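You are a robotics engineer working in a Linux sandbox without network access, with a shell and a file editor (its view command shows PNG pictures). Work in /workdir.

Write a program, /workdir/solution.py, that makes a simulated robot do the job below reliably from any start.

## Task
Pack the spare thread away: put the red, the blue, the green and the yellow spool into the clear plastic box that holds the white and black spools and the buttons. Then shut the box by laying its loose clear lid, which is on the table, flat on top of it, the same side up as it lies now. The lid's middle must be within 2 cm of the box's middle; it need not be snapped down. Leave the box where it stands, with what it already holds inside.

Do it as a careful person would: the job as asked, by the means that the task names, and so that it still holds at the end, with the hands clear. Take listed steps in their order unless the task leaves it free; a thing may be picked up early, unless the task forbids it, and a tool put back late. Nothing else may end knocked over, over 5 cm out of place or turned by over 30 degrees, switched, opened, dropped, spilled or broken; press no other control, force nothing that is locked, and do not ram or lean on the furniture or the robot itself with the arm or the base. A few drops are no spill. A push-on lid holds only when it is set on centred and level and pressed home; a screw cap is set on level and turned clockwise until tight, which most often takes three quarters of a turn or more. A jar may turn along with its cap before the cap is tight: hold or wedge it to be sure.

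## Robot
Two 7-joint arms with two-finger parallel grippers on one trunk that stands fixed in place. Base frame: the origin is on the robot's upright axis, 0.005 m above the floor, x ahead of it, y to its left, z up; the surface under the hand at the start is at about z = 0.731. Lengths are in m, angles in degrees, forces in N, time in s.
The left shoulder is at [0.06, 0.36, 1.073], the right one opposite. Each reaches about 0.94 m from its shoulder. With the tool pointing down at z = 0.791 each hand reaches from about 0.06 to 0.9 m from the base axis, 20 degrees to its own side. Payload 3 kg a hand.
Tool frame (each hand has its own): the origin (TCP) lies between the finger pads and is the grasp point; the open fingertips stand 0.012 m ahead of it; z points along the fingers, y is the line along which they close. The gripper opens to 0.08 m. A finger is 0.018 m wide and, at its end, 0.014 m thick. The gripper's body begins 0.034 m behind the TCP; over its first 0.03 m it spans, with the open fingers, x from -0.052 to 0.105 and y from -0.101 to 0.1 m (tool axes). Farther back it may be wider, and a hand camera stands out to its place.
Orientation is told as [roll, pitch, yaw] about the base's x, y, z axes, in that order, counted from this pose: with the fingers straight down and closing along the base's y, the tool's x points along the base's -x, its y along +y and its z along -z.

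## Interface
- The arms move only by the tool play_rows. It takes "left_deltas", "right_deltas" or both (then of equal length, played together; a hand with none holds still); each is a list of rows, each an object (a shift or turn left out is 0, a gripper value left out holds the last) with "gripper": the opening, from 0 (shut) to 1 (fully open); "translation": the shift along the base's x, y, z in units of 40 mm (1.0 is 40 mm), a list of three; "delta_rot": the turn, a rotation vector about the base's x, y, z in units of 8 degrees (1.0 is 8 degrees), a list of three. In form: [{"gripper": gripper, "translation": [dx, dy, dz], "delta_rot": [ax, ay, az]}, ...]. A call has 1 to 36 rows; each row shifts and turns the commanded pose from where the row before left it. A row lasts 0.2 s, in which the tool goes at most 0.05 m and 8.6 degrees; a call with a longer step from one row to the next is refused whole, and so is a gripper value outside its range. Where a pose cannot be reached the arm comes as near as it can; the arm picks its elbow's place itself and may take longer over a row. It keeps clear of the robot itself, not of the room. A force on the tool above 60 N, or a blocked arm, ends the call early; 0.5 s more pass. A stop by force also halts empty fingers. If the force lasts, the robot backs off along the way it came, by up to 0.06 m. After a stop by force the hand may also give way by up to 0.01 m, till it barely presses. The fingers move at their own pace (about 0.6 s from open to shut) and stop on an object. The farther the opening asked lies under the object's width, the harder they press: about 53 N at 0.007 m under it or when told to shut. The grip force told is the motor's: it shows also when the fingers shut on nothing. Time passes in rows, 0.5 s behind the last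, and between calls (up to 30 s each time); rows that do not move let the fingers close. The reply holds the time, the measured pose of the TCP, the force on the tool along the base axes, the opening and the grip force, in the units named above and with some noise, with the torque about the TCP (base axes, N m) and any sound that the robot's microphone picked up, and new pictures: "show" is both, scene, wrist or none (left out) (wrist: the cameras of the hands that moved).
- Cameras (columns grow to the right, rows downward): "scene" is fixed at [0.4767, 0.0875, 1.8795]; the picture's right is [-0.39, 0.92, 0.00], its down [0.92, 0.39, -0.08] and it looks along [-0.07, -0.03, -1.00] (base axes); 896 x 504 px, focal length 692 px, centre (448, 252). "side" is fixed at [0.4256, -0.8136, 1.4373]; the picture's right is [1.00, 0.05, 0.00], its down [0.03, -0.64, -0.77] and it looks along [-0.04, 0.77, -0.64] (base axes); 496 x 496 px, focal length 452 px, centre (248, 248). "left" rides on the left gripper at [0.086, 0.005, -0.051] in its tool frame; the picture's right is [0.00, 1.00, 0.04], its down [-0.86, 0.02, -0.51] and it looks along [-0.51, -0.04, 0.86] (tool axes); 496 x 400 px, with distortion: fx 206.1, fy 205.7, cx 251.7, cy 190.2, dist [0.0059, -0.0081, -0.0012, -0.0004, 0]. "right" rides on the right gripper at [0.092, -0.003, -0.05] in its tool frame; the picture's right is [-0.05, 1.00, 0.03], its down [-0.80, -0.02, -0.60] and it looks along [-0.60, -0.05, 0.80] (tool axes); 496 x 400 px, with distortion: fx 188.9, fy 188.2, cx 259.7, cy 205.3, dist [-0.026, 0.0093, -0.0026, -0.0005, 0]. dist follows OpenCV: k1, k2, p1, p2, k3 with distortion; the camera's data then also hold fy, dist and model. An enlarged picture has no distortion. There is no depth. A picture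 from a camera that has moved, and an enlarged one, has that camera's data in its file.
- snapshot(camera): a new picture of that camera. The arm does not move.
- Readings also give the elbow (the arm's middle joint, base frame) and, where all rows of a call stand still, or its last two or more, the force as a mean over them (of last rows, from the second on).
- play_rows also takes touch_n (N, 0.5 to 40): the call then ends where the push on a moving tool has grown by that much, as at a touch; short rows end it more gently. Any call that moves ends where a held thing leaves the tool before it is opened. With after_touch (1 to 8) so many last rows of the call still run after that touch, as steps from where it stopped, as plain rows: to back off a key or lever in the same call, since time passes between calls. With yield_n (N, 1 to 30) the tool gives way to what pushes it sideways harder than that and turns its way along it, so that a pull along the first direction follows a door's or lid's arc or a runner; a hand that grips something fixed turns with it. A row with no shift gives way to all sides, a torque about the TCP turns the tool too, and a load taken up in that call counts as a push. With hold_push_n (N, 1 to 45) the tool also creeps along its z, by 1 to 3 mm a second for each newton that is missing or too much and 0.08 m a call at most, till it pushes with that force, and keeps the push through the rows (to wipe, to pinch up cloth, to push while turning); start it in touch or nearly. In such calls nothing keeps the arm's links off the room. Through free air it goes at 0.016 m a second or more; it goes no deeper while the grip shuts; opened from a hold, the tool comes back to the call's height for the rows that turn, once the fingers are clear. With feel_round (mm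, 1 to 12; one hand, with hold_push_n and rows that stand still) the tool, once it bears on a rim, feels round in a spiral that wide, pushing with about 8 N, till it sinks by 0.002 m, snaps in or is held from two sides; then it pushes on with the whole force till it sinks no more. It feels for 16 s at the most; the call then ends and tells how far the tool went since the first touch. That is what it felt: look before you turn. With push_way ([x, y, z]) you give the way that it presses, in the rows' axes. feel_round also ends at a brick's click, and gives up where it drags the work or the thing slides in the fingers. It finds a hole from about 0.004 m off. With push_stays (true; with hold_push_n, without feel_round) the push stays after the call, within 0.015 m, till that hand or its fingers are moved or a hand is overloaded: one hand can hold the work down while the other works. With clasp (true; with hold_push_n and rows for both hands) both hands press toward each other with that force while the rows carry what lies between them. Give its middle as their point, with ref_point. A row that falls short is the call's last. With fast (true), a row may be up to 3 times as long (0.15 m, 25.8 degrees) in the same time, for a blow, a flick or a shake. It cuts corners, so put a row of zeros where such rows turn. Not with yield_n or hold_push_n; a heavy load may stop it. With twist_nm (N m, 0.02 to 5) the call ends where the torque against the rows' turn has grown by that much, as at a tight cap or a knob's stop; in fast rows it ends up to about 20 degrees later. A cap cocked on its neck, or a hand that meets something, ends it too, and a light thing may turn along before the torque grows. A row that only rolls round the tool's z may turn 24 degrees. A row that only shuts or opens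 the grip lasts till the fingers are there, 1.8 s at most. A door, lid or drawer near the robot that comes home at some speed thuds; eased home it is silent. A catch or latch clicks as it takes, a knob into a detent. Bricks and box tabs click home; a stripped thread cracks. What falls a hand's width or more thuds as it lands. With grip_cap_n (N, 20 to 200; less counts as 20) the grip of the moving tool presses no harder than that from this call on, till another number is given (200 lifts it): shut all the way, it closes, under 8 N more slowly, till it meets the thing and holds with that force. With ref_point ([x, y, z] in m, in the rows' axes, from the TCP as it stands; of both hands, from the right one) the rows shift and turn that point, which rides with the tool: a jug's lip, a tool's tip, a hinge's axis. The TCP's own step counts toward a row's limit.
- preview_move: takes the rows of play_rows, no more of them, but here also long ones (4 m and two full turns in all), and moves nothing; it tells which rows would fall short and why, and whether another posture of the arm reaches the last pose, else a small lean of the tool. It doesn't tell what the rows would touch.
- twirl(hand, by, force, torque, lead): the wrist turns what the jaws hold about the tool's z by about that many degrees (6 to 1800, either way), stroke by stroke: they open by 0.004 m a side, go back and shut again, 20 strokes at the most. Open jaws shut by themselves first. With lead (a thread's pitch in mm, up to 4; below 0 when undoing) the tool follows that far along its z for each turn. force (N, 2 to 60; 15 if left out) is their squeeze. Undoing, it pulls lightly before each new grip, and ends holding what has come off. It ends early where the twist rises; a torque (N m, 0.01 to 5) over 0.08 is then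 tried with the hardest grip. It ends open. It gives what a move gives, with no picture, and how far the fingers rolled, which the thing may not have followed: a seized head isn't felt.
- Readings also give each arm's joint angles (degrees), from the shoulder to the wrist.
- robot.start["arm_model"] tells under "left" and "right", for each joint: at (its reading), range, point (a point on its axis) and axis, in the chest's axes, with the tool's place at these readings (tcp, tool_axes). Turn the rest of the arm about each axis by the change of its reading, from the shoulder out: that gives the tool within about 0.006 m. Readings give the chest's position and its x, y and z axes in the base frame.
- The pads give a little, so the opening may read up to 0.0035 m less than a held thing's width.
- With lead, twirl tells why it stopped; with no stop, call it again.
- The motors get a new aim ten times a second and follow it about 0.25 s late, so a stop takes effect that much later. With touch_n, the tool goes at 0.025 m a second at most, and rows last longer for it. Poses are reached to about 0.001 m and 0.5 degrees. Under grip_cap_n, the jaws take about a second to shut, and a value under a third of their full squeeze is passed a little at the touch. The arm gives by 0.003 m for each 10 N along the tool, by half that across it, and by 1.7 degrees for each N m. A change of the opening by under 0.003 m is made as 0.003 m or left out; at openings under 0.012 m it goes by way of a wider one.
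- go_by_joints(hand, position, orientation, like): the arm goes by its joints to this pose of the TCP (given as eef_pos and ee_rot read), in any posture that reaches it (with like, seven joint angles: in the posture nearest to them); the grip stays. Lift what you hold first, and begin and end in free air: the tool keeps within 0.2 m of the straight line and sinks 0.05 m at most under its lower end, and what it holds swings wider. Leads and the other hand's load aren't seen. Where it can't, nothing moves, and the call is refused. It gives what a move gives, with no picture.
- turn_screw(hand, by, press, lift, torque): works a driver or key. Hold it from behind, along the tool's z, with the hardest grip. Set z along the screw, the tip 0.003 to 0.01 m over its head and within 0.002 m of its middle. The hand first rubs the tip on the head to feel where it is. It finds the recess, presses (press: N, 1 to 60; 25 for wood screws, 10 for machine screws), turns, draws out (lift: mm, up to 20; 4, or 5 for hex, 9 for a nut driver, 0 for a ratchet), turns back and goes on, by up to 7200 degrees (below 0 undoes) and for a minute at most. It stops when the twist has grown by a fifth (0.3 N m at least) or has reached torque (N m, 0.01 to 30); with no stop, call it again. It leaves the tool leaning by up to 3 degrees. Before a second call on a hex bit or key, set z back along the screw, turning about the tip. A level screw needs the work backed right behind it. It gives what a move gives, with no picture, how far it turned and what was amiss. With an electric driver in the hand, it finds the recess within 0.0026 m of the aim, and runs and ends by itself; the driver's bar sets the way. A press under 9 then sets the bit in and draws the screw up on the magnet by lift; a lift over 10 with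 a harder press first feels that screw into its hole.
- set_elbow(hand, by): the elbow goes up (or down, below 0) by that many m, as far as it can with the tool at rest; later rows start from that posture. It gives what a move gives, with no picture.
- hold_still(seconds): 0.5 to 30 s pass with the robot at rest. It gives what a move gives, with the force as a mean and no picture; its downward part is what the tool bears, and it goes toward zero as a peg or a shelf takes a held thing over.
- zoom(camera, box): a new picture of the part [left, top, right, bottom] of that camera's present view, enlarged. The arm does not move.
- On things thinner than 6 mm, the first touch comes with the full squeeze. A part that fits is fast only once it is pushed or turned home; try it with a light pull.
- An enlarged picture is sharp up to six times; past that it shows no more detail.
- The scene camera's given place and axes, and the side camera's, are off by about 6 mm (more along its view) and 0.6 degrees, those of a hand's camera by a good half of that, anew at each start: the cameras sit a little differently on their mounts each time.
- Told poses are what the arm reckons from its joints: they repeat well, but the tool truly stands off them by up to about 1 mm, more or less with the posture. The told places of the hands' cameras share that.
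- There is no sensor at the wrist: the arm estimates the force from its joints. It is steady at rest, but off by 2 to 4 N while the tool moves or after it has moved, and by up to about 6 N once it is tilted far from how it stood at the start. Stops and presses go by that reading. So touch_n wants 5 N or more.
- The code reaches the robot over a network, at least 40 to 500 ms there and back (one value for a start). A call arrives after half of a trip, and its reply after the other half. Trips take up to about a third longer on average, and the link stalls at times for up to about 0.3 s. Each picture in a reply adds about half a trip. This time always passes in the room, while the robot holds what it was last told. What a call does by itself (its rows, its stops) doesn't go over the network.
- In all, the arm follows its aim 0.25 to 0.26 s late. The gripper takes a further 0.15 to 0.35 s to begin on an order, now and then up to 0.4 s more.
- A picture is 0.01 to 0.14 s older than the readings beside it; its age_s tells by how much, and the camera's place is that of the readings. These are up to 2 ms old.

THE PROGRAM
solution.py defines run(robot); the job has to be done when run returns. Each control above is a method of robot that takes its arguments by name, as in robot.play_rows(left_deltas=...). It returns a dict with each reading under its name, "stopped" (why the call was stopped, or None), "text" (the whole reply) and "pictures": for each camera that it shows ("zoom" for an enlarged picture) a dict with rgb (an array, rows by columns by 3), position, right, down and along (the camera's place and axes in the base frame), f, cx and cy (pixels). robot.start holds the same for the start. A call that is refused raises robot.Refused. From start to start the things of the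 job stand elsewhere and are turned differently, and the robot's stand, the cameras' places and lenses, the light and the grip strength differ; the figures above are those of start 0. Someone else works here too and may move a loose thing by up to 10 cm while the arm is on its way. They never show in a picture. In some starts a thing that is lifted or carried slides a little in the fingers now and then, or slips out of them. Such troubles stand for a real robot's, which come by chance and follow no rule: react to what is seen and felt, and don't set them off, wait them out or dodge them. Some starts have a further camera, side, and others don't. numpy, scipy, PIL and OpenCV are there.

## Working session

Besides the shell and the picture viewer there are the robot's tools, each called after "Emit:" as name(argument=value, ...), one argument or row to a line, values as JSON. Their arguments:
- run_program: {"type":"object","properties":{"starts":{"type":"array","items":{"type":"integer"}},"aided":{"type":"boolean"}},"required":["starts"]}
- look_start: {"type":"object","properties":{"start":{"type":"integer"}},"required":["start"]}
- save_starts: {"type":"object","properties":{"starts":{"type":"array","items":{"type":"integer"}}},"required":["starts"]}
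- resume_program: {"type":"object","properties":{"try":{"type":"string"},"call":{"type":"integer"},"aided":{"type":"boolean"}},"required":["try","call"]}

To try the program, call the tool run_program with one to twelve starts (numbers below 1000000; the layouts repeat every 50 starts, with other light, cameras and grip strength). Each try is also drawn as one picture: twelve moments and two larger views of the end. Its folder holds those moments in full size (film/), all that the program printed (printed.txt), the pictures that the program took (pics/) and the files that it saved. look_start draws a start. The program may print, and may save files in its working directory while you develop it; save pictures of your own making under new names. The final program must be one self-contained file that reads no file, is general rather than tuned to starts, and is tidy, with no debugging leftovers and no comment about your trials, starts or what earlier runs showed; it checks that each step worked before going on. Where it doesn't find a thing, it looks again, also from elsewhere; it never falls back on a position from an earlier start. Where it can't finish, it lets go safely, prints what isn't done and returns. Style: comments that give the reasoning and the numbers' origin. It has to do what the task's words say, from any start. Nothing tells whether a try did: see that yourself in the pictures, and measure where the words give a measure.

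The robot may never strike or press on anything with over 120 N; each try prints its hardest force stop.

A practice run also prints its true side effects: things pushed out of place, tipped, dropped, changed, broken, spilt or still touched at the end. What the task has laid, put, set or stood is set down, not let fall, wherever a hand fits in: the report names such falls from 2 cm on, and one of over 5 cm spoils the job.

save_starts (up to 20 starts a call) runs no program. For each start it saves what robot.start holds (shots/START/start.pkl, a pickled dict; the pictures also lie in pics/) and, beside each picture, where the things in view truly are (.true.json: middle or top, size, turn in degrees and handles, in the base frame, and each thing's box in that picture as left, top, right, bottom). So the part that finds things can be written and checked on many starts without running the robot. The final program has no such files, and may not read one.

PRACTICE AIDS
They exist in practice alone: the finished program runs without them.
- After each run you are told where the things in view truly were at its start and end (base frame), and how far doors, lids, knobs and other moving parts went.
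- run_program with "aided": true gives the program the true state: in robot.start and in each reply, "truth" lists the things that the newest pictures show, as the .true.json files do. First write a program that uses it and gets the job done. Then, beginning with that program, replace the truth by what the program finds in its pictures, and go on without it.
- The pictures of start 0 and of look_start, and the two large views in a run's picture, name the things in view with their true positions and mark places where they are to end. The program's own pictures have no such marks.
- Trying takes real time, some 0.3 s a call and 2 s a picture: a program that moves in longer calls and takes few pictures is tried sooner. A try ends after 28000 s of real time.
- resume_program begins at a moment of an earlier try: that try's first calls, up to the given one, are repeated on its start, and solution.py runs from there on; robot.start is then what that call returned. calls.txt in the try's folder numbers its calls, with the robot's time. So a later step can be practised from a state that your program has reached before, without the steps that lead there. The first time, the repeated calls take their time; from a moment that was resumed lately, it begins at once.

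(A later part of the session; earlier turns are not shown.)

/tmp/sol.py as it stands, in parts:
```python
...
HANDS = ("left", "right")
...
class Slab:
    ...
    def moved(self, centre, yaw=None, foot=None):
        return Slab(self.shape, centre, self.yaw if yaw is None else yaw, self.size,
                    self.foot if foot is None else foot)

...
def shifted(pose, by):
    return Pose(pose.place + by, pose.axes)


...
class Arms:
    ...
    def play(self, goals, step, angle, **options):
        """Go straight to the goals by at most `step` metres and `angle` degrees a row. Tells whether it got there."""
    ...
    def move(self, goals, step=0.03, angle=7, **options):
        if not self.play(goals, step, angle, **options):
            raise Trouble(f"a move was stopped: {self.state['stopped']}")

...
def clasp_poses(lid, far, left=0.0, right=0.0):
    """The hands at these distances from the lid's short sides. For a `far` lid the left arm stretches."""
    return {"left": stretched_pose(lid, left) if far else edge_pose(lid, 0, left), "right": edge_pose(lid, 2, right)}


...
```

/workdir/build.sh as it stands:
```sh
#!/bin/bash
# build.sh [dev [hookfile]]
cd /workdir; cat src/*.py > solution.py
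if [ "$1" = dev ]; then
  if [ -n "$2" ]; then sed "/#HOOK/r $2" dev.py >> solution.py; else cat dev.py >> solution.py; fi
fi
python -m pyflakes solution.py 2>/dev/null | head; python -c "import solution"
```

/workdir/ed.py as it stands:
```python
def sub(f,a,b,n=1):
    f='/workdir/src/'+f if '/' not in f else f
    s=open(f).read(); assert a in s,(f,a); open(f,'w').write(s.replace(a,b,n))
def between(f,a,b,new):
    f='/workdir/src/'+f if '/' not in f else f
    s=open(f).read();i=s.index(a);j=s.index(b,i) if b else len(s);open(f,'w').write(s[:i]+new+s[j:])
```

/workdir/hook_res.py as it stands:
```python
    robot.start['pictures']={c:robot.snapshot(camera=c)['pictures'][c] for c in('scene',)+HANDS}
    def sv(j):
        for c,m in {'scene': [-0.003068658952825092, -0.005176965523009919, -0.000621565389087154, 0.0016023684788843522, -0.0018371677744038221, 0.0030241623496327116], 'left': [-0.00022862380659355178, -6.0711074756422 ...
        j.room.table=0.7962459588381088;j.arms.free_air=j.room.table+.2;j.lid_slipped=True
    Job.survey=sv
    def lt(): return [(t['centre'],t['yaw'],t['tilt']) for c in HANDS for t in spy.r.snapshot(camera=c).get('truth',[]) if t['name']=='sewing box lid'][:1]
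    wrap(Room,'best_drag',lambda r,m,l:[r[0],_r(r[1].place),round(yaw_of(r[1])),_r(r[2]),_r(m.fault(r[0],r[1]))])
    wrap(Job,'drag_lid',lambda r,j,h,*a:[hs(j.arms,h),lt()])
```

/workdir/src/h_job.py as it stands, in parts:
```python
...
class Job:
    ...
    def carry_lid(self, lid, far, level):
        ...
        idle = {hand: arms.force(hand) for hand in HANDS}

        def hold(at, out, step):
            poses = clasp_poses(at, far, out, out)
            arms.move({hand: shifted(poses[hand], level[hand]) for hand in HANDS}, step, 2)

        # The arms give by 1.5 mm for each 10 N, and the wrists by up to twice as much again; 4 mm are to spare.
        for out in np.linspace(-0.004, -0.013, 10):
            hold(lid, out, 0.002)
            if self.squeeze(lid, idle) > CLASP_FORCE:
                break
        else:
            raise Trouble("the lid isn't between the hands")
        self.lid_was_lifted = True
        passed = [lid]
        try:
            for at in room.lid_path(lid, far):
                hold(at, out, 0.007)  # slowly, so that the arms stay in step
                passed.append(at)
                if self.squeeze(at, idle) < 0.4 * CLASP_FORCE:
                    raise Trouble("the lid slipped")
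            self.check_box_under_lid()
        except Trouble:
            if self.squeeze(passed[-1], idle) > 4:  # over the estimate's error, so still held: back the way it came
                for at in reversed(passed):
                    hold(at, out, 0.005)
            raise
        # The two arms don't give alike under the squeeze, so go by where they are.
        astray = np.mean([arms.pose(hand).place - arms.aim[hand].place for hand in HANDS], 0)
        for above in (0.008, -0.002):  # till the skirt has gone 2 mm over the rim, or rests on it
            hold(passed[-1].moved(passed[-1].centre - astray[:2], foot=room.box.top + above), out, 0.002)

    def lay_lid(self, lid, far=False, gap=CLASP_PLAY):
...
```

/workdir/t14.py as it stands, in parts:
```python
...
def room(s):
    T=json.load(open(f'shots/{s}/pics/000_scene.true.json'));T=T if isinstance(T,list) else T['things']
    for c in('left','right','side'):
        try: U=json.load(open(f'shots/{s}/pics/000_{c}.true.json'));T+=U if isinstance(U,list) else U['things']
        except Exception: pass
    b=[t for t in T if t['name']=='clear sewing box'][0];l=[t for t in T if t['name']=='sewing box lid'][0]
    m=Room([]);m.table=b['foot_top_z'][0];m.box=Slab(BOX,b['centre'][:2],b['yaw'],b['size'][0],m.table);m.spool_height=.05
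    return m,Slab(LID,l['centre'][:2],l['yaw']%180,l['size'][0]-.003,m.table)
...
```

View /workdir/runs/047_start3021/film.png

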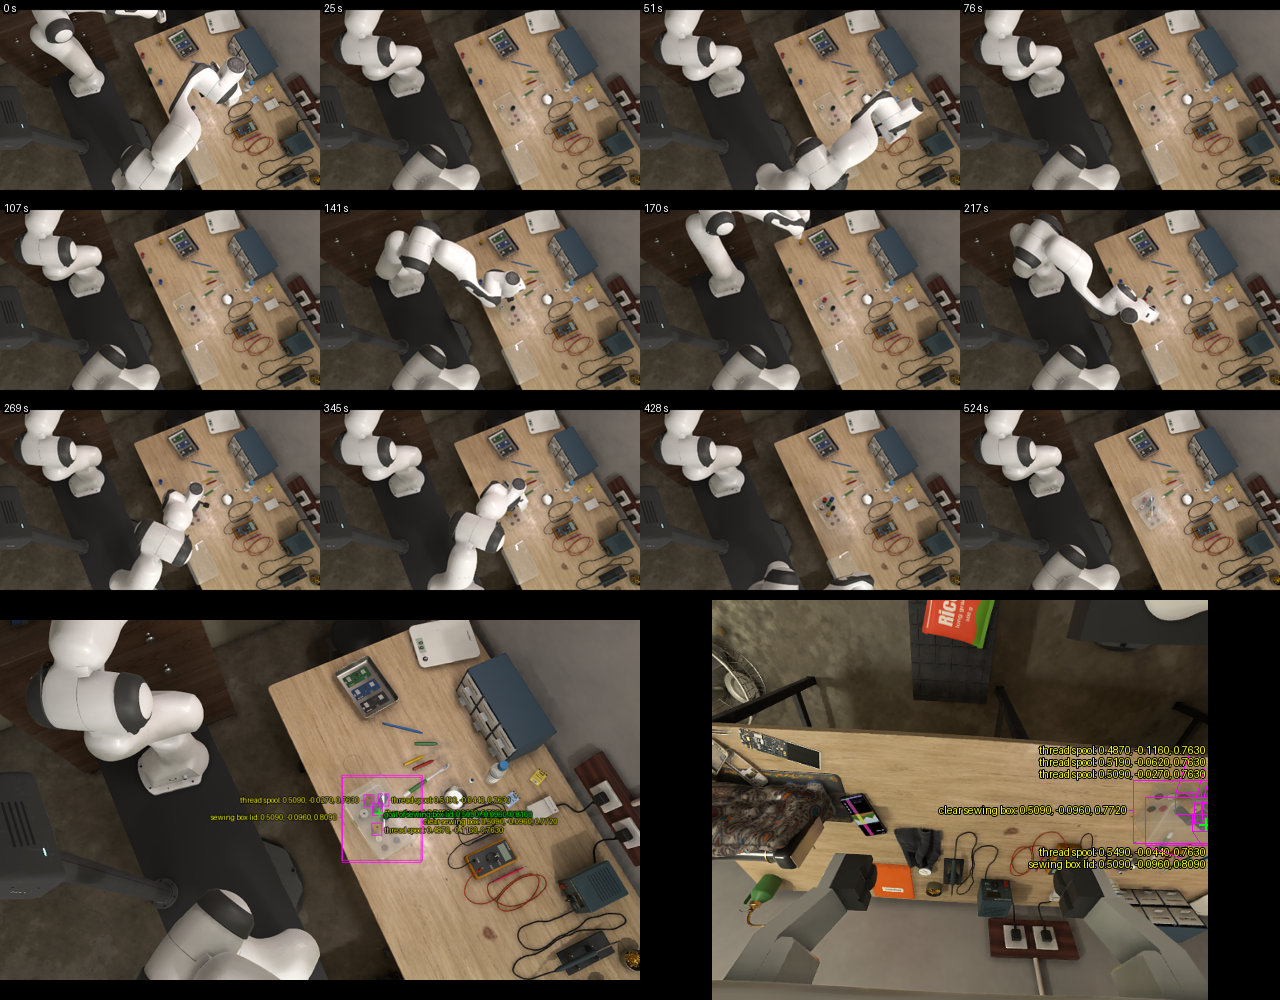

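```bash
cd /workdir && sed -n 44,167p runs/047_start3021/calls.txt | awk '{printf "%s:%.1f:%s  ",$1,$2-p,substr($4,1,4);p=$2}'; ls runs/047_start3021/pics | grep png | tr '\n' ' '; cat mkresume.py; cat dev.py
```

```text
44:86.2:zoom  45:2.4:go_b  46:1.3:hold  47:0.3:zoom  48:4.5:go_b  49:1.4:hold  50:0.4:zoom  51:2.5:go_b  52:1.2:hold  53:0.4:zoom  54:6.7:go_b  55:0.4:zoom  56:1.0:zoom  57:4.2:go_b  58:1.5:play  59:2.0:play  60:0.9:play  61:1.3:hold  62:0.4:zoom  63:1.7:play  64:1.3:hold  65:0.3:zoom  66:1.3:play  67:8.0:play  68:1.0:play  69:2.4:play  70:2.2:play  71:3.5:play  72:1.3:hold  73:0.4:zoom  74:4.6:play  75:5.6:play  76:1.2:play  77:2.0:play  78:1.5:play  79:2.0:go_b  80:1.4:hold  81:0.3:zoom  82:1.7:go_b  83:1.3:hold  84:0.3:zoom  85:5.2:go_b  86:1.4:play  87:1.2:play  88:1.0:play  89:1.3:hold  90:0.3:zoom  91:1.8:play  92:1.3:hold  93:0.3:zoom  94:1.2:play  95:8.0:play  96:1.0:play  97:2.1:play  98:2.3:play  99:4.6:play  100:1.3:hold  101:0.3:zoom  102:4.6:play  103:5.7:play  104:1.2:play  105:2.0:play  106:1.6:play  107:3.4:go_b  108:1.3:hold  109:0.3:zoom  110:1.7:go_b  111:1.3:hold  112:0.3:zoom  113:7.0:go_b  114:6.1:go_b  115:1.5:play  116:2.2:play  117:1.0:play  118:1.2:hold  119:0.4:zoom  120:1.8:play  121:1.3:hold  122:0.3:zoom  123:1.2:play  124:8.0:play  125:1.0:play  126:2.2:play  127:2.6:play  128:3.0:play  129:1.3:hold  130:0.3:zoom  131:4.6:play  132:5.8:play  133:1.2:play  134:2.1:play  135:1.6:play  136:3.7:go_b  137:4.7:go_b  138:1.3:hold  139:0.3:zoom  140:1.7:go_b  141:1.4:hold  142:0.3:zoom  143:7.1:go_b  144:4.2:go_b  145:1.6:play  146:1.4:play  147:1.0:play  148:1.3:hold  149:0.4:zoom  150:1.8:play  151:1.3:hold  152:0.3:zoom  153:1.2:play  154:8.0:play  155:0.9:play  156:3.3:play  157:2.6:play  158:3.4:play  159:1.3:hold  160:0.3:zoom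  161:4.6:play  162:5.5:play  163:1.2:play  164:2.0:play  165:1.7:play  166:4.2:go_b  167:4.8:go_b  000_left.png 000_right.png 000_scene.png 000_side.png 004_zoom.png 008_zoom.png 012_zoom.png 016_zoom.png 017_zoom.png 018_zoom.png 022_zoom.png 025_zoom.png 029_zoom.png 033_zoom.png 038_zoom.png 042_zoom.png 045_zoom.png 050_zoom.png 052_zoom.png 057_zoom.png 061_zoom.png 065_zoom.png 068_zoom.png 071_zoom.png 072_zoom.png 079_zoom.png 083_zoom.png 093_zoom.png 103_zoom.png 106_zoom.png 113_zoom.png 116_zoom.png 126_zoom.png 136_zoom.png 139_zoom.png 147_zoom.png 151_zoom.png 160_zoom.png 171_zoom.png 174_zoom.png 182_zoom.png 185_zoom.png 194_zoom.png 204_zoom.png 208_zoom.png 210_zoom.png 213_zoom.png 216_zoom.png 230_zoom.png 233_zoom.png 236_zoom.png 244_zoom.png 246_zoom.png 249_zoom.png 251_zoom.png 276_zoom.png 285_zoom.png 288_zoom.png # mkresume.py run call_of_box_view0 call_of_box_view1 : dev program that goes on with close_box after a lift
from replay import *
import pickle,subprocess
def picno(run,call):
    k=sum(1 for l in open(f'runs/{run}/calls.txt') if int(l.split()[0])<=call and 'zoom' in l)
    return sorted(int(f.split('/')[-1].split('_')[0]) for f in glob.glob(f'runs/{run}/pics/*_zoom.png'))[k-1]
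run=sys.argv[1];r,j,v=begin(run);b=j.room.box
open('hook_res.py','w').write(f'''    robot.start['pictures']={{c:robot.snapshot(camera=c)['pictures'][c] for c in('scene',)+HANDS}}
    def sv(j):
        for c,m in {({c:m.tolist() for c,m in j.arms.mounts.items()})}.items(): j.arms.mounts[c][:]=m
        j.room.table={float(j.room.table)};j.arms.free_air=j.room.table+.2;j.lid_slipped=True
    Job.survey=sv
    def lt(): return [(t['centre'],t['yaw'],t['tilt']) for c in HANDS for t in spy.r.snapshot(camera=c).get('truth',[]) if t['name']=='sewing box lid'][:1]
    wrap(Room,'best_drag',lambda r,m,l:[r[0],_r(r[1].place),round(yaw_of(r[1])),_r(r[2]),_r(m.fault(r[0],r[1]))])
    wrap(Job,'drag_lid',lambda r,j,h,*a:[hs(j.arms,h),lt()])
''')


# ======================= development only
import pickle as _pk, time as _tm, traceback as _tb, sys as _sys
_run=run
_LOG=[];_T={}
def _r(v,n=3): return np.round(np.asarray(v,float),n).tolist()
class _Spy:
    def __init__(s,r):
        s.r=r;s.start=r.start;s.Refused=r.Refused;s.out=open('log.txt','w');s.clock=0;s.n=0;s.truth=r.start.get('truth',[]);s.last={}
    def p(s,*a): print(f'{s.n}|{s.clock}',*a,file=s.out,flush=True)
    def __getattr__(s,name):
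        def f(**k):
            s.n+=1
            rep=getattr(s.r,name)(**k);s.clock=rep.get('clock',s.clock)
            if rep.get('stopped'): s.p('STOP',name,rep['stopped'][:100])
            for l in rep['text'].split('\n'):
                if 'reach' in l or 'sound' in l or 'heard' in l: s.p('TEXT',l[:200])
            if name=='zoom':
                fr=_sys._getframe(2);tag=fr.f_code.co_name
                while tag in('overhead_views','lookouts','<listcomp>','box_views'): fr=fr.f_back;tag=fr.f_code.co_name
                s.truth=rep.get('truth',[])
                pic=dict(rep['pictures']['zoom']);pic['rgb']=cv2.imencode('.png',pic['rgb'])[1]
                _LOG.append(dict(cam=k['camera'],tag=tag,pic=pic,truth=s.truth,n=s.n))
            return rep
        return f
def run(robot):
    spy=_Spy(robot);G=globals();J={}
    def tru(n): return [t for t in spy.truth if t['name']==n]
    def serr(s):
        if s is None: return None
        t=tru('clear sewing box' if s.shape is BOX else 'sewing box lid')
        if not t: return _r([*s.centre,s.yaw,s.size],4)
        t=t[0];return 'err',_r(np.r_[(s.centre-t['centre'][:2])*1000,(s.yaw-t['yaw']+90)%180-90,(s.size-t['size'][0])*1000],1)
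    def sp(S):
        T=np.array([t['centre'][:2] for t in tru('thread spool')]).reshape(-1,2)
        return ' '.join(f"{(s.colour or '-')[0]}{'' if s.axis is None else 'L%d'%s.axis}({s.xy[0]:.3f},{s.xy[1]:.3f})"+(f"e{length(T-s.xy).min()*1000:.0f}" if len(T) else '') for s in S)
    def wrap(o,n,fn):
        f=G[n] if o is None else getattr(o,n)
        def g(*a,**k):
            r=f(*a,**k);spy.p(f'[{len(_LOG)-1}]',n,*fn(r,*a));return r
        if o is None: G[n]=g
        else: setattr(o,n,g)
    def hs(a,h): return h[0],_r(a.pose(h).place,4),a.state[h+'_force'],a.gap(h)
    wrap(Job,'__init__',lambda r,j,_:[J.update(j=j)])
    wrap(None,'rough_table_height',lambda r,*a:[_r(r)])
    wrap(None,'calibrate',lambda r,*a:[_r(r[0],4),r[1]])
    wrap(Job,'find_lid',lambda r,*a:[serr(r)])
    wrap(Job,'inspect_box',lambda r,j,g:[r,serr(j.room.box),sp(j.room.inside),_r(j.room.spool_height or 0,4),[t['size'][2] for t in tru('thread spool')][:1],len(j.room.litter),[t['foot_top_z'] for t in tru('clear sewing box')]])
    wrap(Job,'note_spools',lambda r,*a:[sp(r)])
    wrap(Room,'best_grip',lambda r,m,s:[sp([s]),r[0],_r(r[1].place),round(yaw_of(r[1])),_r(r[1].axes[2,2],2),'clear',_r(m.clearance(r[1],r[2]+.022,[o for o in m.outside if o.colour!=s.colour])),_r(posture(r[0],r[1]),2)])
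    def spotinfo(r,m,h,g,rad,op):
        P=finger_points(op);xy=(P@r.axes.T+r.place)[:,:2]
        return [_r(r.place),round(yaw_of(r)),'own,wall,fing,litter',_r([min([m.from_spool(s,r.place[:2]) for s in m.inside])-rad,-m.box.distance(xy).max(),min([m.from_spool(s,xy[P[:,2]>-.01]).min() for s in m.inside]),length(m.litter-r.place[:2]).min(initial=1)-rad])]
    wrap(Room,'best_spot',spotinfo)
    wrap(Room,'best_push',lambda r,m,l:[_r(m.clasp_fault(l)),r and (r[0],_r(r[1].place),_r(r[2].place-r[1].place),_r(r[1].axes[2,2],2),_r(m.fault(r[0],r[1])))])
    wrap(Room,'lid_path',lambda r,m,l,far:[_r(l.centre),_r(r[4].centre),_r(r[-1].centre),round(r[-1].yaw-l.yaw),_r(max(strain(h,p) for at in r for h,p in clasp_poses(at,far,0).items())),'fault',_r(m.clasp_fault(l)),'far',far])
    wrap(Arms,'feel',lambda r,a,h,g,*_:[h[0],_r((a.pose(h).place-g.place)*1000,1),a.state[h+'_force'],a.gap(h)])
    wrap(Job,'box_in_place',lambda r,*a:[r])
    wrap(Job,'squeeze',lambda r,j,l,i:[_r(r,1),*[_r(j.arms.force(h)-i[h],0) for h in HANDS]])
    wrap(None,'lid_around',lambda r,b,*a:[serr(r),r and _r([*(r.centre-b.centre)*1000,r.yaw-b.yaw],1)])
    _bo=best_outlines
    def bo(*a):
        r=list(islice(_bo(*a),5));spy.p('outlines',[round(float(m),2) for m,_ in r[:3]],r and serr(r[0][1]));return iter(r)
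    G['best_outlines']=bo
    #HOOK
    t0=_tm.process_time()
    try: _run(spy)
    except Exception: print(_tb.format_exc()[-350:])
    finally:
        spy.p('END cpu',round(_tm.process_time()-t0))
        _pk.dump(dict(log=_LOG,mounts=J['j'].arms.mounts,table=J['j'].room.table),open('log.pkl','wb'))
```

```bash
cd /workdir && cp solution.py good_047.py && rm -rf src_bak8 && cp -r src src_bak8 && sed -i 's/m.clasp_fault(l)/m.best_clasp(l)/g' dev.py && cat > solution.py <<'E'
def run(robot):
    s=robot.start
    def p(s): print(s['clock'],s['right_eef_pos'],s['right_ee_rot'],s['right_force'],s['right_joint angles'],s['right_elbow'],s['stopped'])
    p(s)
    for i in range(7):
        s=robot.play_rows(right_deltas=[{'translation':[0,0,.35]}]*2);p(s)
    robot.snapshot(camera='scene')
E
```

```text
(no output)
```

Emit:
resume_program(
  try="047_start3021",
  call=189,
  aided=true,
)

```text
start 3021: the program ran to its end; ended at 415 s after 8 calls; force stops 0; side effects: none; picture: runs/048_start3021/film.png
truly, at the start (base frame, m): thread spool middle [0.412, 0.357, 0.76], turned -101.0 degrees; clear sewing box middle [0.51, -0.098, 0.772], turned -85.0 degrees; thread spool middle [0.432, 0.144, 0.76], turned 29.0 degrees; thread spool middle [0.408, 0.241, 0.76], turned 119.0 degrees; thread spool middle [0.561, 0.39, 0.76], turned -114.0 degrees; sewing box lid middle [0.42, -0.393, 0.74], turned -92.0 degrees; scrap circuit board middle [0.684, 0.375, 0.74], turned -86.0 degrees; thread spool middle [0.53, -0.096, 0.763], turned -85.0 degrees; scrap tray middle [0.688, 0.32, 0.75], turned -86.0 degrees; scrap circuit board middle [0.688, 0.321, 0.74], turned -86.0 degrees; thread spool middle [0.473, -0.062, 0.763], turned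 -85.0 degrees; coat button middle [0.528, -0.14, 0.741], turned -85.0 degrees; coat button middle [0.531, -0.172, 0.741], turned -85.0 degrees; scrap circuit board middle [0.692, 0.267, 0.74], turned -86.0 degrees; coat button middle [0.485, -0.143, 0.741], turned -85.0 degrees; coat button middle [0.487, -0.175, 0.741], turned -85.0 degrees
truly, at the end (base frame, m): thread spool middle [0.51, -0.028, 0.763], turned -152.0 degrees; clear sewing box middle [0.51, -0.098, 0.772], turned -85.0 degrees; thread spool middle [0.55, -0.044, 0.763], turned -60.0 degrees; thread spool middle [0.519, -0.062, 0.763], turned 150.0 degrees; thread spool middle [0.488, -0.116, 0.763], turned -93.0 degrees; sewing box lid middle [0.419, -0.462, 0.74], turned -92.0 degrees; coat button middle [0.488, -0.175, 0.741], turned -85.0 degrees; coat button middle [0.531, -0.172, 0.741], turned -85.0 degrees; coat button middle [0.485, -0.143, 0.741], turned -85.0 degrees; coat button middle [0.528, -0.14, 0.741], turned -85.0 degrees; pen middle [0.126, 0.864, 0.924], turned 8.0 degrees; thread spool middle [0.53, -0.096, 0.763], turned -85.0 degrees; red test lead plug middle [0.698, -0.361, 0.772], turned -92.0 degrees; black test lead plug middle [0.699, -0.33, 0.772], turned -92.0 degrees; thread spool middle [0.473, -0.062, 0.763], turned -85.0 degrees; multimeter dial middle [0.75, -0.348, 0.768], turned to 0.0 degrees (shut 0.0, open 100.0)
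truly, parts that move: multimeter dial turns from 0 (shut) to 100 (open) degrees: 0 at the start, 0 to 0 on the way, 0 at the end; kitchen scale tare button slides from 0 (shut) to 2 (open) mm: -0 at the start, -0 to -0 on the way, -0 at the end; sim card drawer slides from 0 (shut) to 97 (open) mm: 0 at the start, 0 to 0 on the way, 0 at the end
405.9 [0.4243, -0.3345, 0.7518] [-0.1, 35.2, -92.2] [-1.6, 0.6, 1.5] [43.3, 31.6, -44.9, 147.8, 87.8, 56.8, 12.7] [0.257, -0.2549, 1.3111] None
407.2 [0.4237, -0.3345, 0.7792] [-0.1, 35.1, -92.3] [-1.7, 1.4, 1.3] [45.8, 25.2, -48.4, 150.1, 82.6, 54.3, 16.5] [0.233, -0.2711, 1.3349] None
408.4 [0.4237, -0.3344, 0.8068] [-0.1, 35.2, -92.2] [-1.9, 1.5, 1.3] [48.6, 18.0, -52.2, 152.3, 76.2, 51.3, 21.3] [0.2051, -0.294, 1.358] None
409.7 [0.4238, -0.3342, 0.8348] [-0.1, 35.2, -92.3] [-2.2, 1.9, 2.4] [51.4, 9.5, -56.2, 154.4, 68.0, 47.4, 27.8] [0.1741, -0.327, 1.3769] None
410.9 [0.4239, -0.3345, 0.863] [-0.1, 35.1, -92.2] [-1.8, 2.2, 1.9] [52.5, -1.3, -58.9, 156.7, 56.0, 42.3, 37.3] [0.1378, -0.3751, 1.3901] None
412.1 [0.4241, -0.335, 0.892] [-0.1, 35.1, -92.3] [-1.9, 1.3, 1.3] [50.3, -12.3, -58.8, 158.8, 41.2, 38.9, 49.6] [0.0981, -0.425, 1.391] None
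413.2 [0.4236, -0.3347, 0.9197] [-0.1, 35.1, -92.3] [-2.1, 1.3, 1.7] [43.1, -18.8, -52.9, 159.6, 32.0, 40.3, 58.3] [0.065, -0.445, 1.388] None
414.5 [0.4236, -0.3352, 0.9477] [-0.1, 35.2, -92.3] [-1.8, 0.9, 2.2] [37.3, -23.8, -47.8, 159.5, 26.1, 43.5, 64.7] [0.0359, -0.455, 1.3851] None
```

```bash
cd /workdir && cat > solution.py <<'E'
def run(robot):
    print(robot.start['text'][:1200])
    robot.snapshot(camera='scene');robot.snapshot(camera='right')
E
```

```text
(no output)
```

Emit:
resume_program(
  try="047_start3021",
  call=190,
  aided=true,
)

```text
start 3021: the program ran to its end; ended at 409 s after 2 calls; force stops 0; side effects: none; picture: runs/049_start3021/film.png
truly, at the start (base frame, m): thread spool middle [0.412, 0.357, 0.76], turned -101.0 degrees; clear sewing box middle [0.51, -0.098, 0.772], turned -85.0 degrees; thread spool middle [0.432, 0.144, 0.76], turned 29.0 degrees; thread spool middle [0.408, 0.241, 0.76], turned 119.0 degrees; thread spool middle [0.561, 0.39, 0.76], turned -114.0 degrees; sewing box lid middle [0.42, -0.393, 0.74], turned -92.0 degrees; scrap circuit board middle [0.684, 0.375, 0.74], turned -86.0 degrees; thread spool middle [0.53, -0.096, 0.763], turned -85.0 degrees; scrap tray middle [0.688, 0.32, 0.75], turned -86.0 degrees; scrap circuit board middle [0.688, 0.321, 0.74], turned -86.0 degrees; thread spool middle [0.473, -0.062, 0.763], turned -85.0 degrees; coat button middle [0.528, -0.14, 0.741], turned -85.0 degrees; coat button middle [0.531, -0.172, 0.741], turned -85.0 degrees; scrap circuit board middle [0.692, 0.267, 0.74], turned -86.0 degrees; coat button middle [0.485, -0.143, 0.741], turned -85.0 degrees; coat button middle [0.487, -0.175, 0.741], turned -85.0 degrees
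truly, at the end (base frame, m): thread spool middle [0.51, -0.028, 0.763], turned -152.0 degrees; clear sewing box middle [0.51, -0.098, 0.772], turned -85.0 degrees; thread spool middle [0.55, -0.044, 0.763], turned -60.0 degrees; thread spool middle [0.519, -0.062, 0.763], turned 150.0 degrees; thread spool middle [0.488, -0.116, 0.763], turned -93.0 degrees; sewing box lid middle [0.419, -0.462, 0.74], turned -92.0 degrees; coat button middle [0.488, -0.175, 0.741], turned -85.0 degrees; coat button middle [0.531, -0.172, 0.741], turned -85.0 degrees; coat button middle [0.485, -0.143, 0.741], turned -85.0 degrees; coat button middle [0.528, -0.14, 0.741], turned -85.0 degrees; pen middle [0.126, 0.864, 0.924], turned 8.0 degrees; thread spool middle [0.53, -0.096, 0.763], turned -85.0 degrees; red test lead plug middle [0.698, -0.361, 0.772], turned -92.0 degrees; black test lead plug middle [0.699, -0.33, 0.772], turned -92.0 degrees; thread spool middle [0.473, -0.062, 0.763], turned -85.0 degrees; multimeter dial middle [0.75, -0.348, 0.768], turned to 0.0 degrees (shut 0.0, open 100.0)
truly, parts that move: multimeter dial turns from 0 (shut) to 100 (open) degrees: 0 at the start, 0 to 0 on the way, 0 at the end
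clock: 408.2
left_eef_pos: [0.2205, 0.6798, 1.1501]
left_ee_rot: [0.0, 0.0, 0.0]
left_force: [0.1, 1.5, 1.4]
left_ft_torque: [-0.21, 0.21, -0.1]
left_finger_gap: 0.0348
left_grasp_force: 0.0
left_joint angles: [-63.6, -36.7, 0.1, 141.5, 0.0, 75.2, -63.5]
left_elbow: [0.0057, 0.2501, 1.376]
right_eef_pos: [0.4237, -0.3347, 0.9328]
right_ee_rot: [-0.1, 35.1, -92.3]
right_force: [-2.4, 2.0, 2.3]
right_ft_torque: [-0.26, -0.11, -0.16]
right_finger_gap: 0.0801
right_grasp_force: 0.1
right_joint angles: [40.6, -21.5, -50.8, 159.8, 28.4, 41.4, 62.0]
right_elbow: [0.05, -0.4519, 1.3861]
right joints allow a turn about the tool's z of: [60.0, -330.0]
chest position: [0.0001, 0.0003, 1.073]
chest axes: [[1.0, -0.0002, -0.0003], [0.0002, 1.0, 0.0], [0.0003, 0.0, 1.0]]
```

Emit:
resume_program(
  try="047_start3021",
  call=237,
  aided=true,
)

```text
start 3021: the program ran to its end; ended at 506 s after 2 calls; force stops 0; side effects: sewing box/cap is still touched; picture: runs/050_start3021/film.png
truly, at the start (base frame, m): thread spool middle [0.412, 0.357, 0.76], turned -101.0 degrees; clear sewing box middle [0.51, -0.098, 0.772], turned -85.0 degrees; thread spool middle [0.432, 0.144, 0.76], turned 29.0 degrees; thread spool middle [0.408, 0.241, 0.76], turned 119.0 degrees; thread spool middle [0.561, 0.39, 0.76], turned -114.0 degrees; sewing box lid middle [0.42, -0.393, 0.74], turned -92.0 degrees; scrap circuit board middle [0.684, 0.375, 0.74], turned -86.0 degrees; thread spool middle [0.53, -0.096, 0.763], turned -85.0 degrees; scrap tray middle [0.688, 0.32, 0.75], turned -86.0 degrees; scrap circuit board middle [0.688, 0.321, 0.74], turned -86.0 degrees; thread spool middle [0.473, -0.062, 0.763], turned -85.0 degrees; coat button middle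 [0.528, -0.14, 0.741], turned -85.0 degrees; coat button middle [0.531, -0.172, 0.741], turned -85.0 degrees; scrap circuit board middle [0.692, 0.267, 0.74], turned -86.0 degrees; coat button middle [0.485, -0.143, 0.741], turned -85.0 degrees; coat button middle [0.487, -0.175, 0.741], turned -85.0 degrees
truly, at the end (base frame, m): thread spool middle [0.51, -0.028, 0.763], turned -152.0 degrees; clear sewing box middle [0.51, -0.098, 0.772], turned -85.0 degrees; thread spool middle [0.55, -0.044, 0.763], turned -60.0 degrees; thread spool middle [0.519, -0.062, 0.763], turned 150.0 degrees; thread spool middle [0.487, -0.116, 0.763], turned -93.0 degrees; sewing box lid middle [0.509, -0.095, 0.811], turned -85.0 degrees; coat button middle [0.53, -0.172, 0.741], turned -85.0 degrees; coat button middle [0.487, -0.175, 0.741], turned -85.0 degrees; thread spool middle [0.473, -0.062, 0.763], turned -85.0 degrees; coat button middle [0.528, -0.14, 0.741], turned -85.0 degrees; coat button middle [0.484, -0.143, 0.741], turned -85.0 degrees; thread spool middle [0.529, -0.096, 0.763], turned -85.0 degrees; tiny microphone middle [0.691, -0.19, 0.736], turned -92.0 degrees; black test lead plug middle [0.699, -0.33, 0.772], turned -92.0 degrees; cleaning brush middle [0.708, -0.046, 0.743], turned 8.0 degrees; star screwdriver middle [0.731, 0.029, 0.741], turned -1.0 degrees
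truly, parts that move: multimeter dial turns from 0 (shut) to 100 (open) degrees: 0 at the start, 0 to 0 on the way, 0 at the end
clock: 504.5
left_eef_pos: [0.5004, 0.0238, 0.8172]
left_ee_rot: [-0.1, -1.4, -85.4]
left_force: [0.4, 16.6, 1.1]
left_ft_torque: [-0.01, -0.23, 0.15]
left_finger_gap: 0.0801
left_grasp_force: 0.0
left_joint angles: [36.0, 25.4, 1.2, 126.7, 1.4, 27.1, -49.6]
left_elbow: [0.2292, 0.2351, 1.3231]
right_eef_pos: [0.5206, -0.2142, 0.8212]
right_ee_rot: [0.0, -1.7, 94.6]
right_force: [-1.2, -15.6, 9.0]
right_ft_torque: [-0.32, 0.06, 0.31]
right_finger_gap: 0.0801
right_grasp_force: 0.1
right_joint angles: [4.1, 17.4, 12.1, 140.6, -5.2, 22.2, -74.1]
right_elbow: [0.2299, -0.3299, 1.3501]
left joints allow a turn about the tool's z of: [200.0, -210.0]
right joints allow a turn about the tool's z of: [240.0, -170.0]
chest position: [-0.0002, 0.0003, 1.073]
chest axes: [[1.0, 0.0, 0.0001], [0.0, 1.0, 0.0], [-0.0001, 0.0, 1.0]]
```

```bash
cd /workdir && python - <<'E'
from ed import sub
sub('src/h_job.py','''        def hold(at, out, step):
            poses = clasp_poses(at, far, out, out)
            arms.move({hand: shifted(poses[hand], level[hand]) for hand in HANDS}, step, 2)
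''','''        def holding(at, out):
            return {hand: shifted(pose, level[hand]) for hand, pose in clasp_poses(at, far, out, out).items()}
''')
sub('src/h_job.py','hold(lid, out, 0.002)','arms.move(holding(lid, out), 0.002, 2)')
sub('src/h_job.py','hold(at, out, 0.007)','arms.move(holding(at, out), 0.007, 2)')
sub('src/h_job.py','hold(at, out, 0.005)','arms.move(holding(at, out), 0.005, 2)')
sub('src/h_job.py','''        for above in (0.008, -0.002):  # till the skirt has gone 2 mm over the rim, or rests on it
            hold(passed[-1].moved(passed[-1].centre - astray[:2], foot=room.box.top + above), out, 0.002)
''','''        over = passed[-1].moved(passed[-1].centre - astray[:2], foot=room.box.top + 0.006)
        arms.move(holding(over, out), 0.002, 2)
        # Creep on till the skirt has gone 2 mm over the rim, or till it or a fingertip rests on the rim.
        arms.play(holding(over.moved(over.centre, foot=room.box.top - 0.002), out), 0.0005, 2, touch_n=12)
''')
E
./build.sh && awk 'length>120' solution.py; cmp <(cat src/*.py) solution.py; sed -n '/def carry_lid/,/def lid_on_box/p' solution.py
```

```text
    def carry_lid(self, lid, far, level):
        """Clasp the lid between the hands that are beside it, and bring it down on the box."""
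        arms, room = self.arms, self.room
        arms.rest()
        idle = {hand: arms.force(hand) for hand in HANDS}

        def holding(at, out):
            return {hand: shifted(pose, level[hand]) for hand, pose in clasp_poses(at, far, out, out).items()}

        # The arms give by 1.5 mm for each 10 N, and the wrists by up to twice as much again; 4 mm are to spare.
        for out in np.linspace(-0.004, -0.013, 10):
            arms.move(holding(lid, out), 0.002, 2)
            if self.squeeze(lid, idle) > CLASP_FORCE:
                break
        else:
            raise Trouble("the lid isn't between the hands")
        self.lid_was_lifted = True
        passed = [lid]
        try:
            for at in room.lid_path(lid, far):
                arms.move(holding(at, out), 0.007, 2)  # slowly, so that the arms stay in step
                passed.append(at)
                if self.squeeze(at, idle) < 0.4 * CLASP_FORCE:
                    raise Trouble("the lid slipped")
            self.check_box_under_lid()
        except Trouble:
            if self.squeeze(passed[-1], idle) > 4:  # over the estimate's error, so still held: back the way it came
                for at in reversed(passed):
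                    arms.move(holding(at, out), 0.005, 2)
            raise
        # The two arms don't give alike under the squeeze, so go by where they are.
        astray = np.mean([arms.pose(hand).place - arms.aim[hand].place for hand in HANDS], 0)
        over = passed[-1].moved(passed[-1].centre - astray[:2], foot=room.box.top + 0.006)
        arms.move(holding(over, out), 0.002, 2)
        # Creep on till the skirt has gone 2 mm over the rim, or till it or a fingertip rests on the rim.
        arms.play(holding(over.moved(over.centre, foot=room.box.top - 0.002), out), 0.0005, 2, touch_n=12)

    def lay_lid(self, lid, far=False, gap=CLASP_PLAY):
        level = self.reach_round(lid, far, gap)
        if lid.foot == self.room.table:  # on the box its skirt would catch, so there the hands close in alike
            lid = lid.moved(lid.centre + gap * turn2(lid.yaw)[:, 0])
        try:
            self.carry_lid(lid, far, level)
        finally:  # whatever happened, the hands part about as far as they closed in, so that they rise empty
            self.arms.move({hand: shifted(pose, 0.022 * at_height(pose.axes[:, 0], 0.0))
                            for hand, pose in self.arms.aim.items()}, step=0.002)

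    def lid_on_box(self):
```

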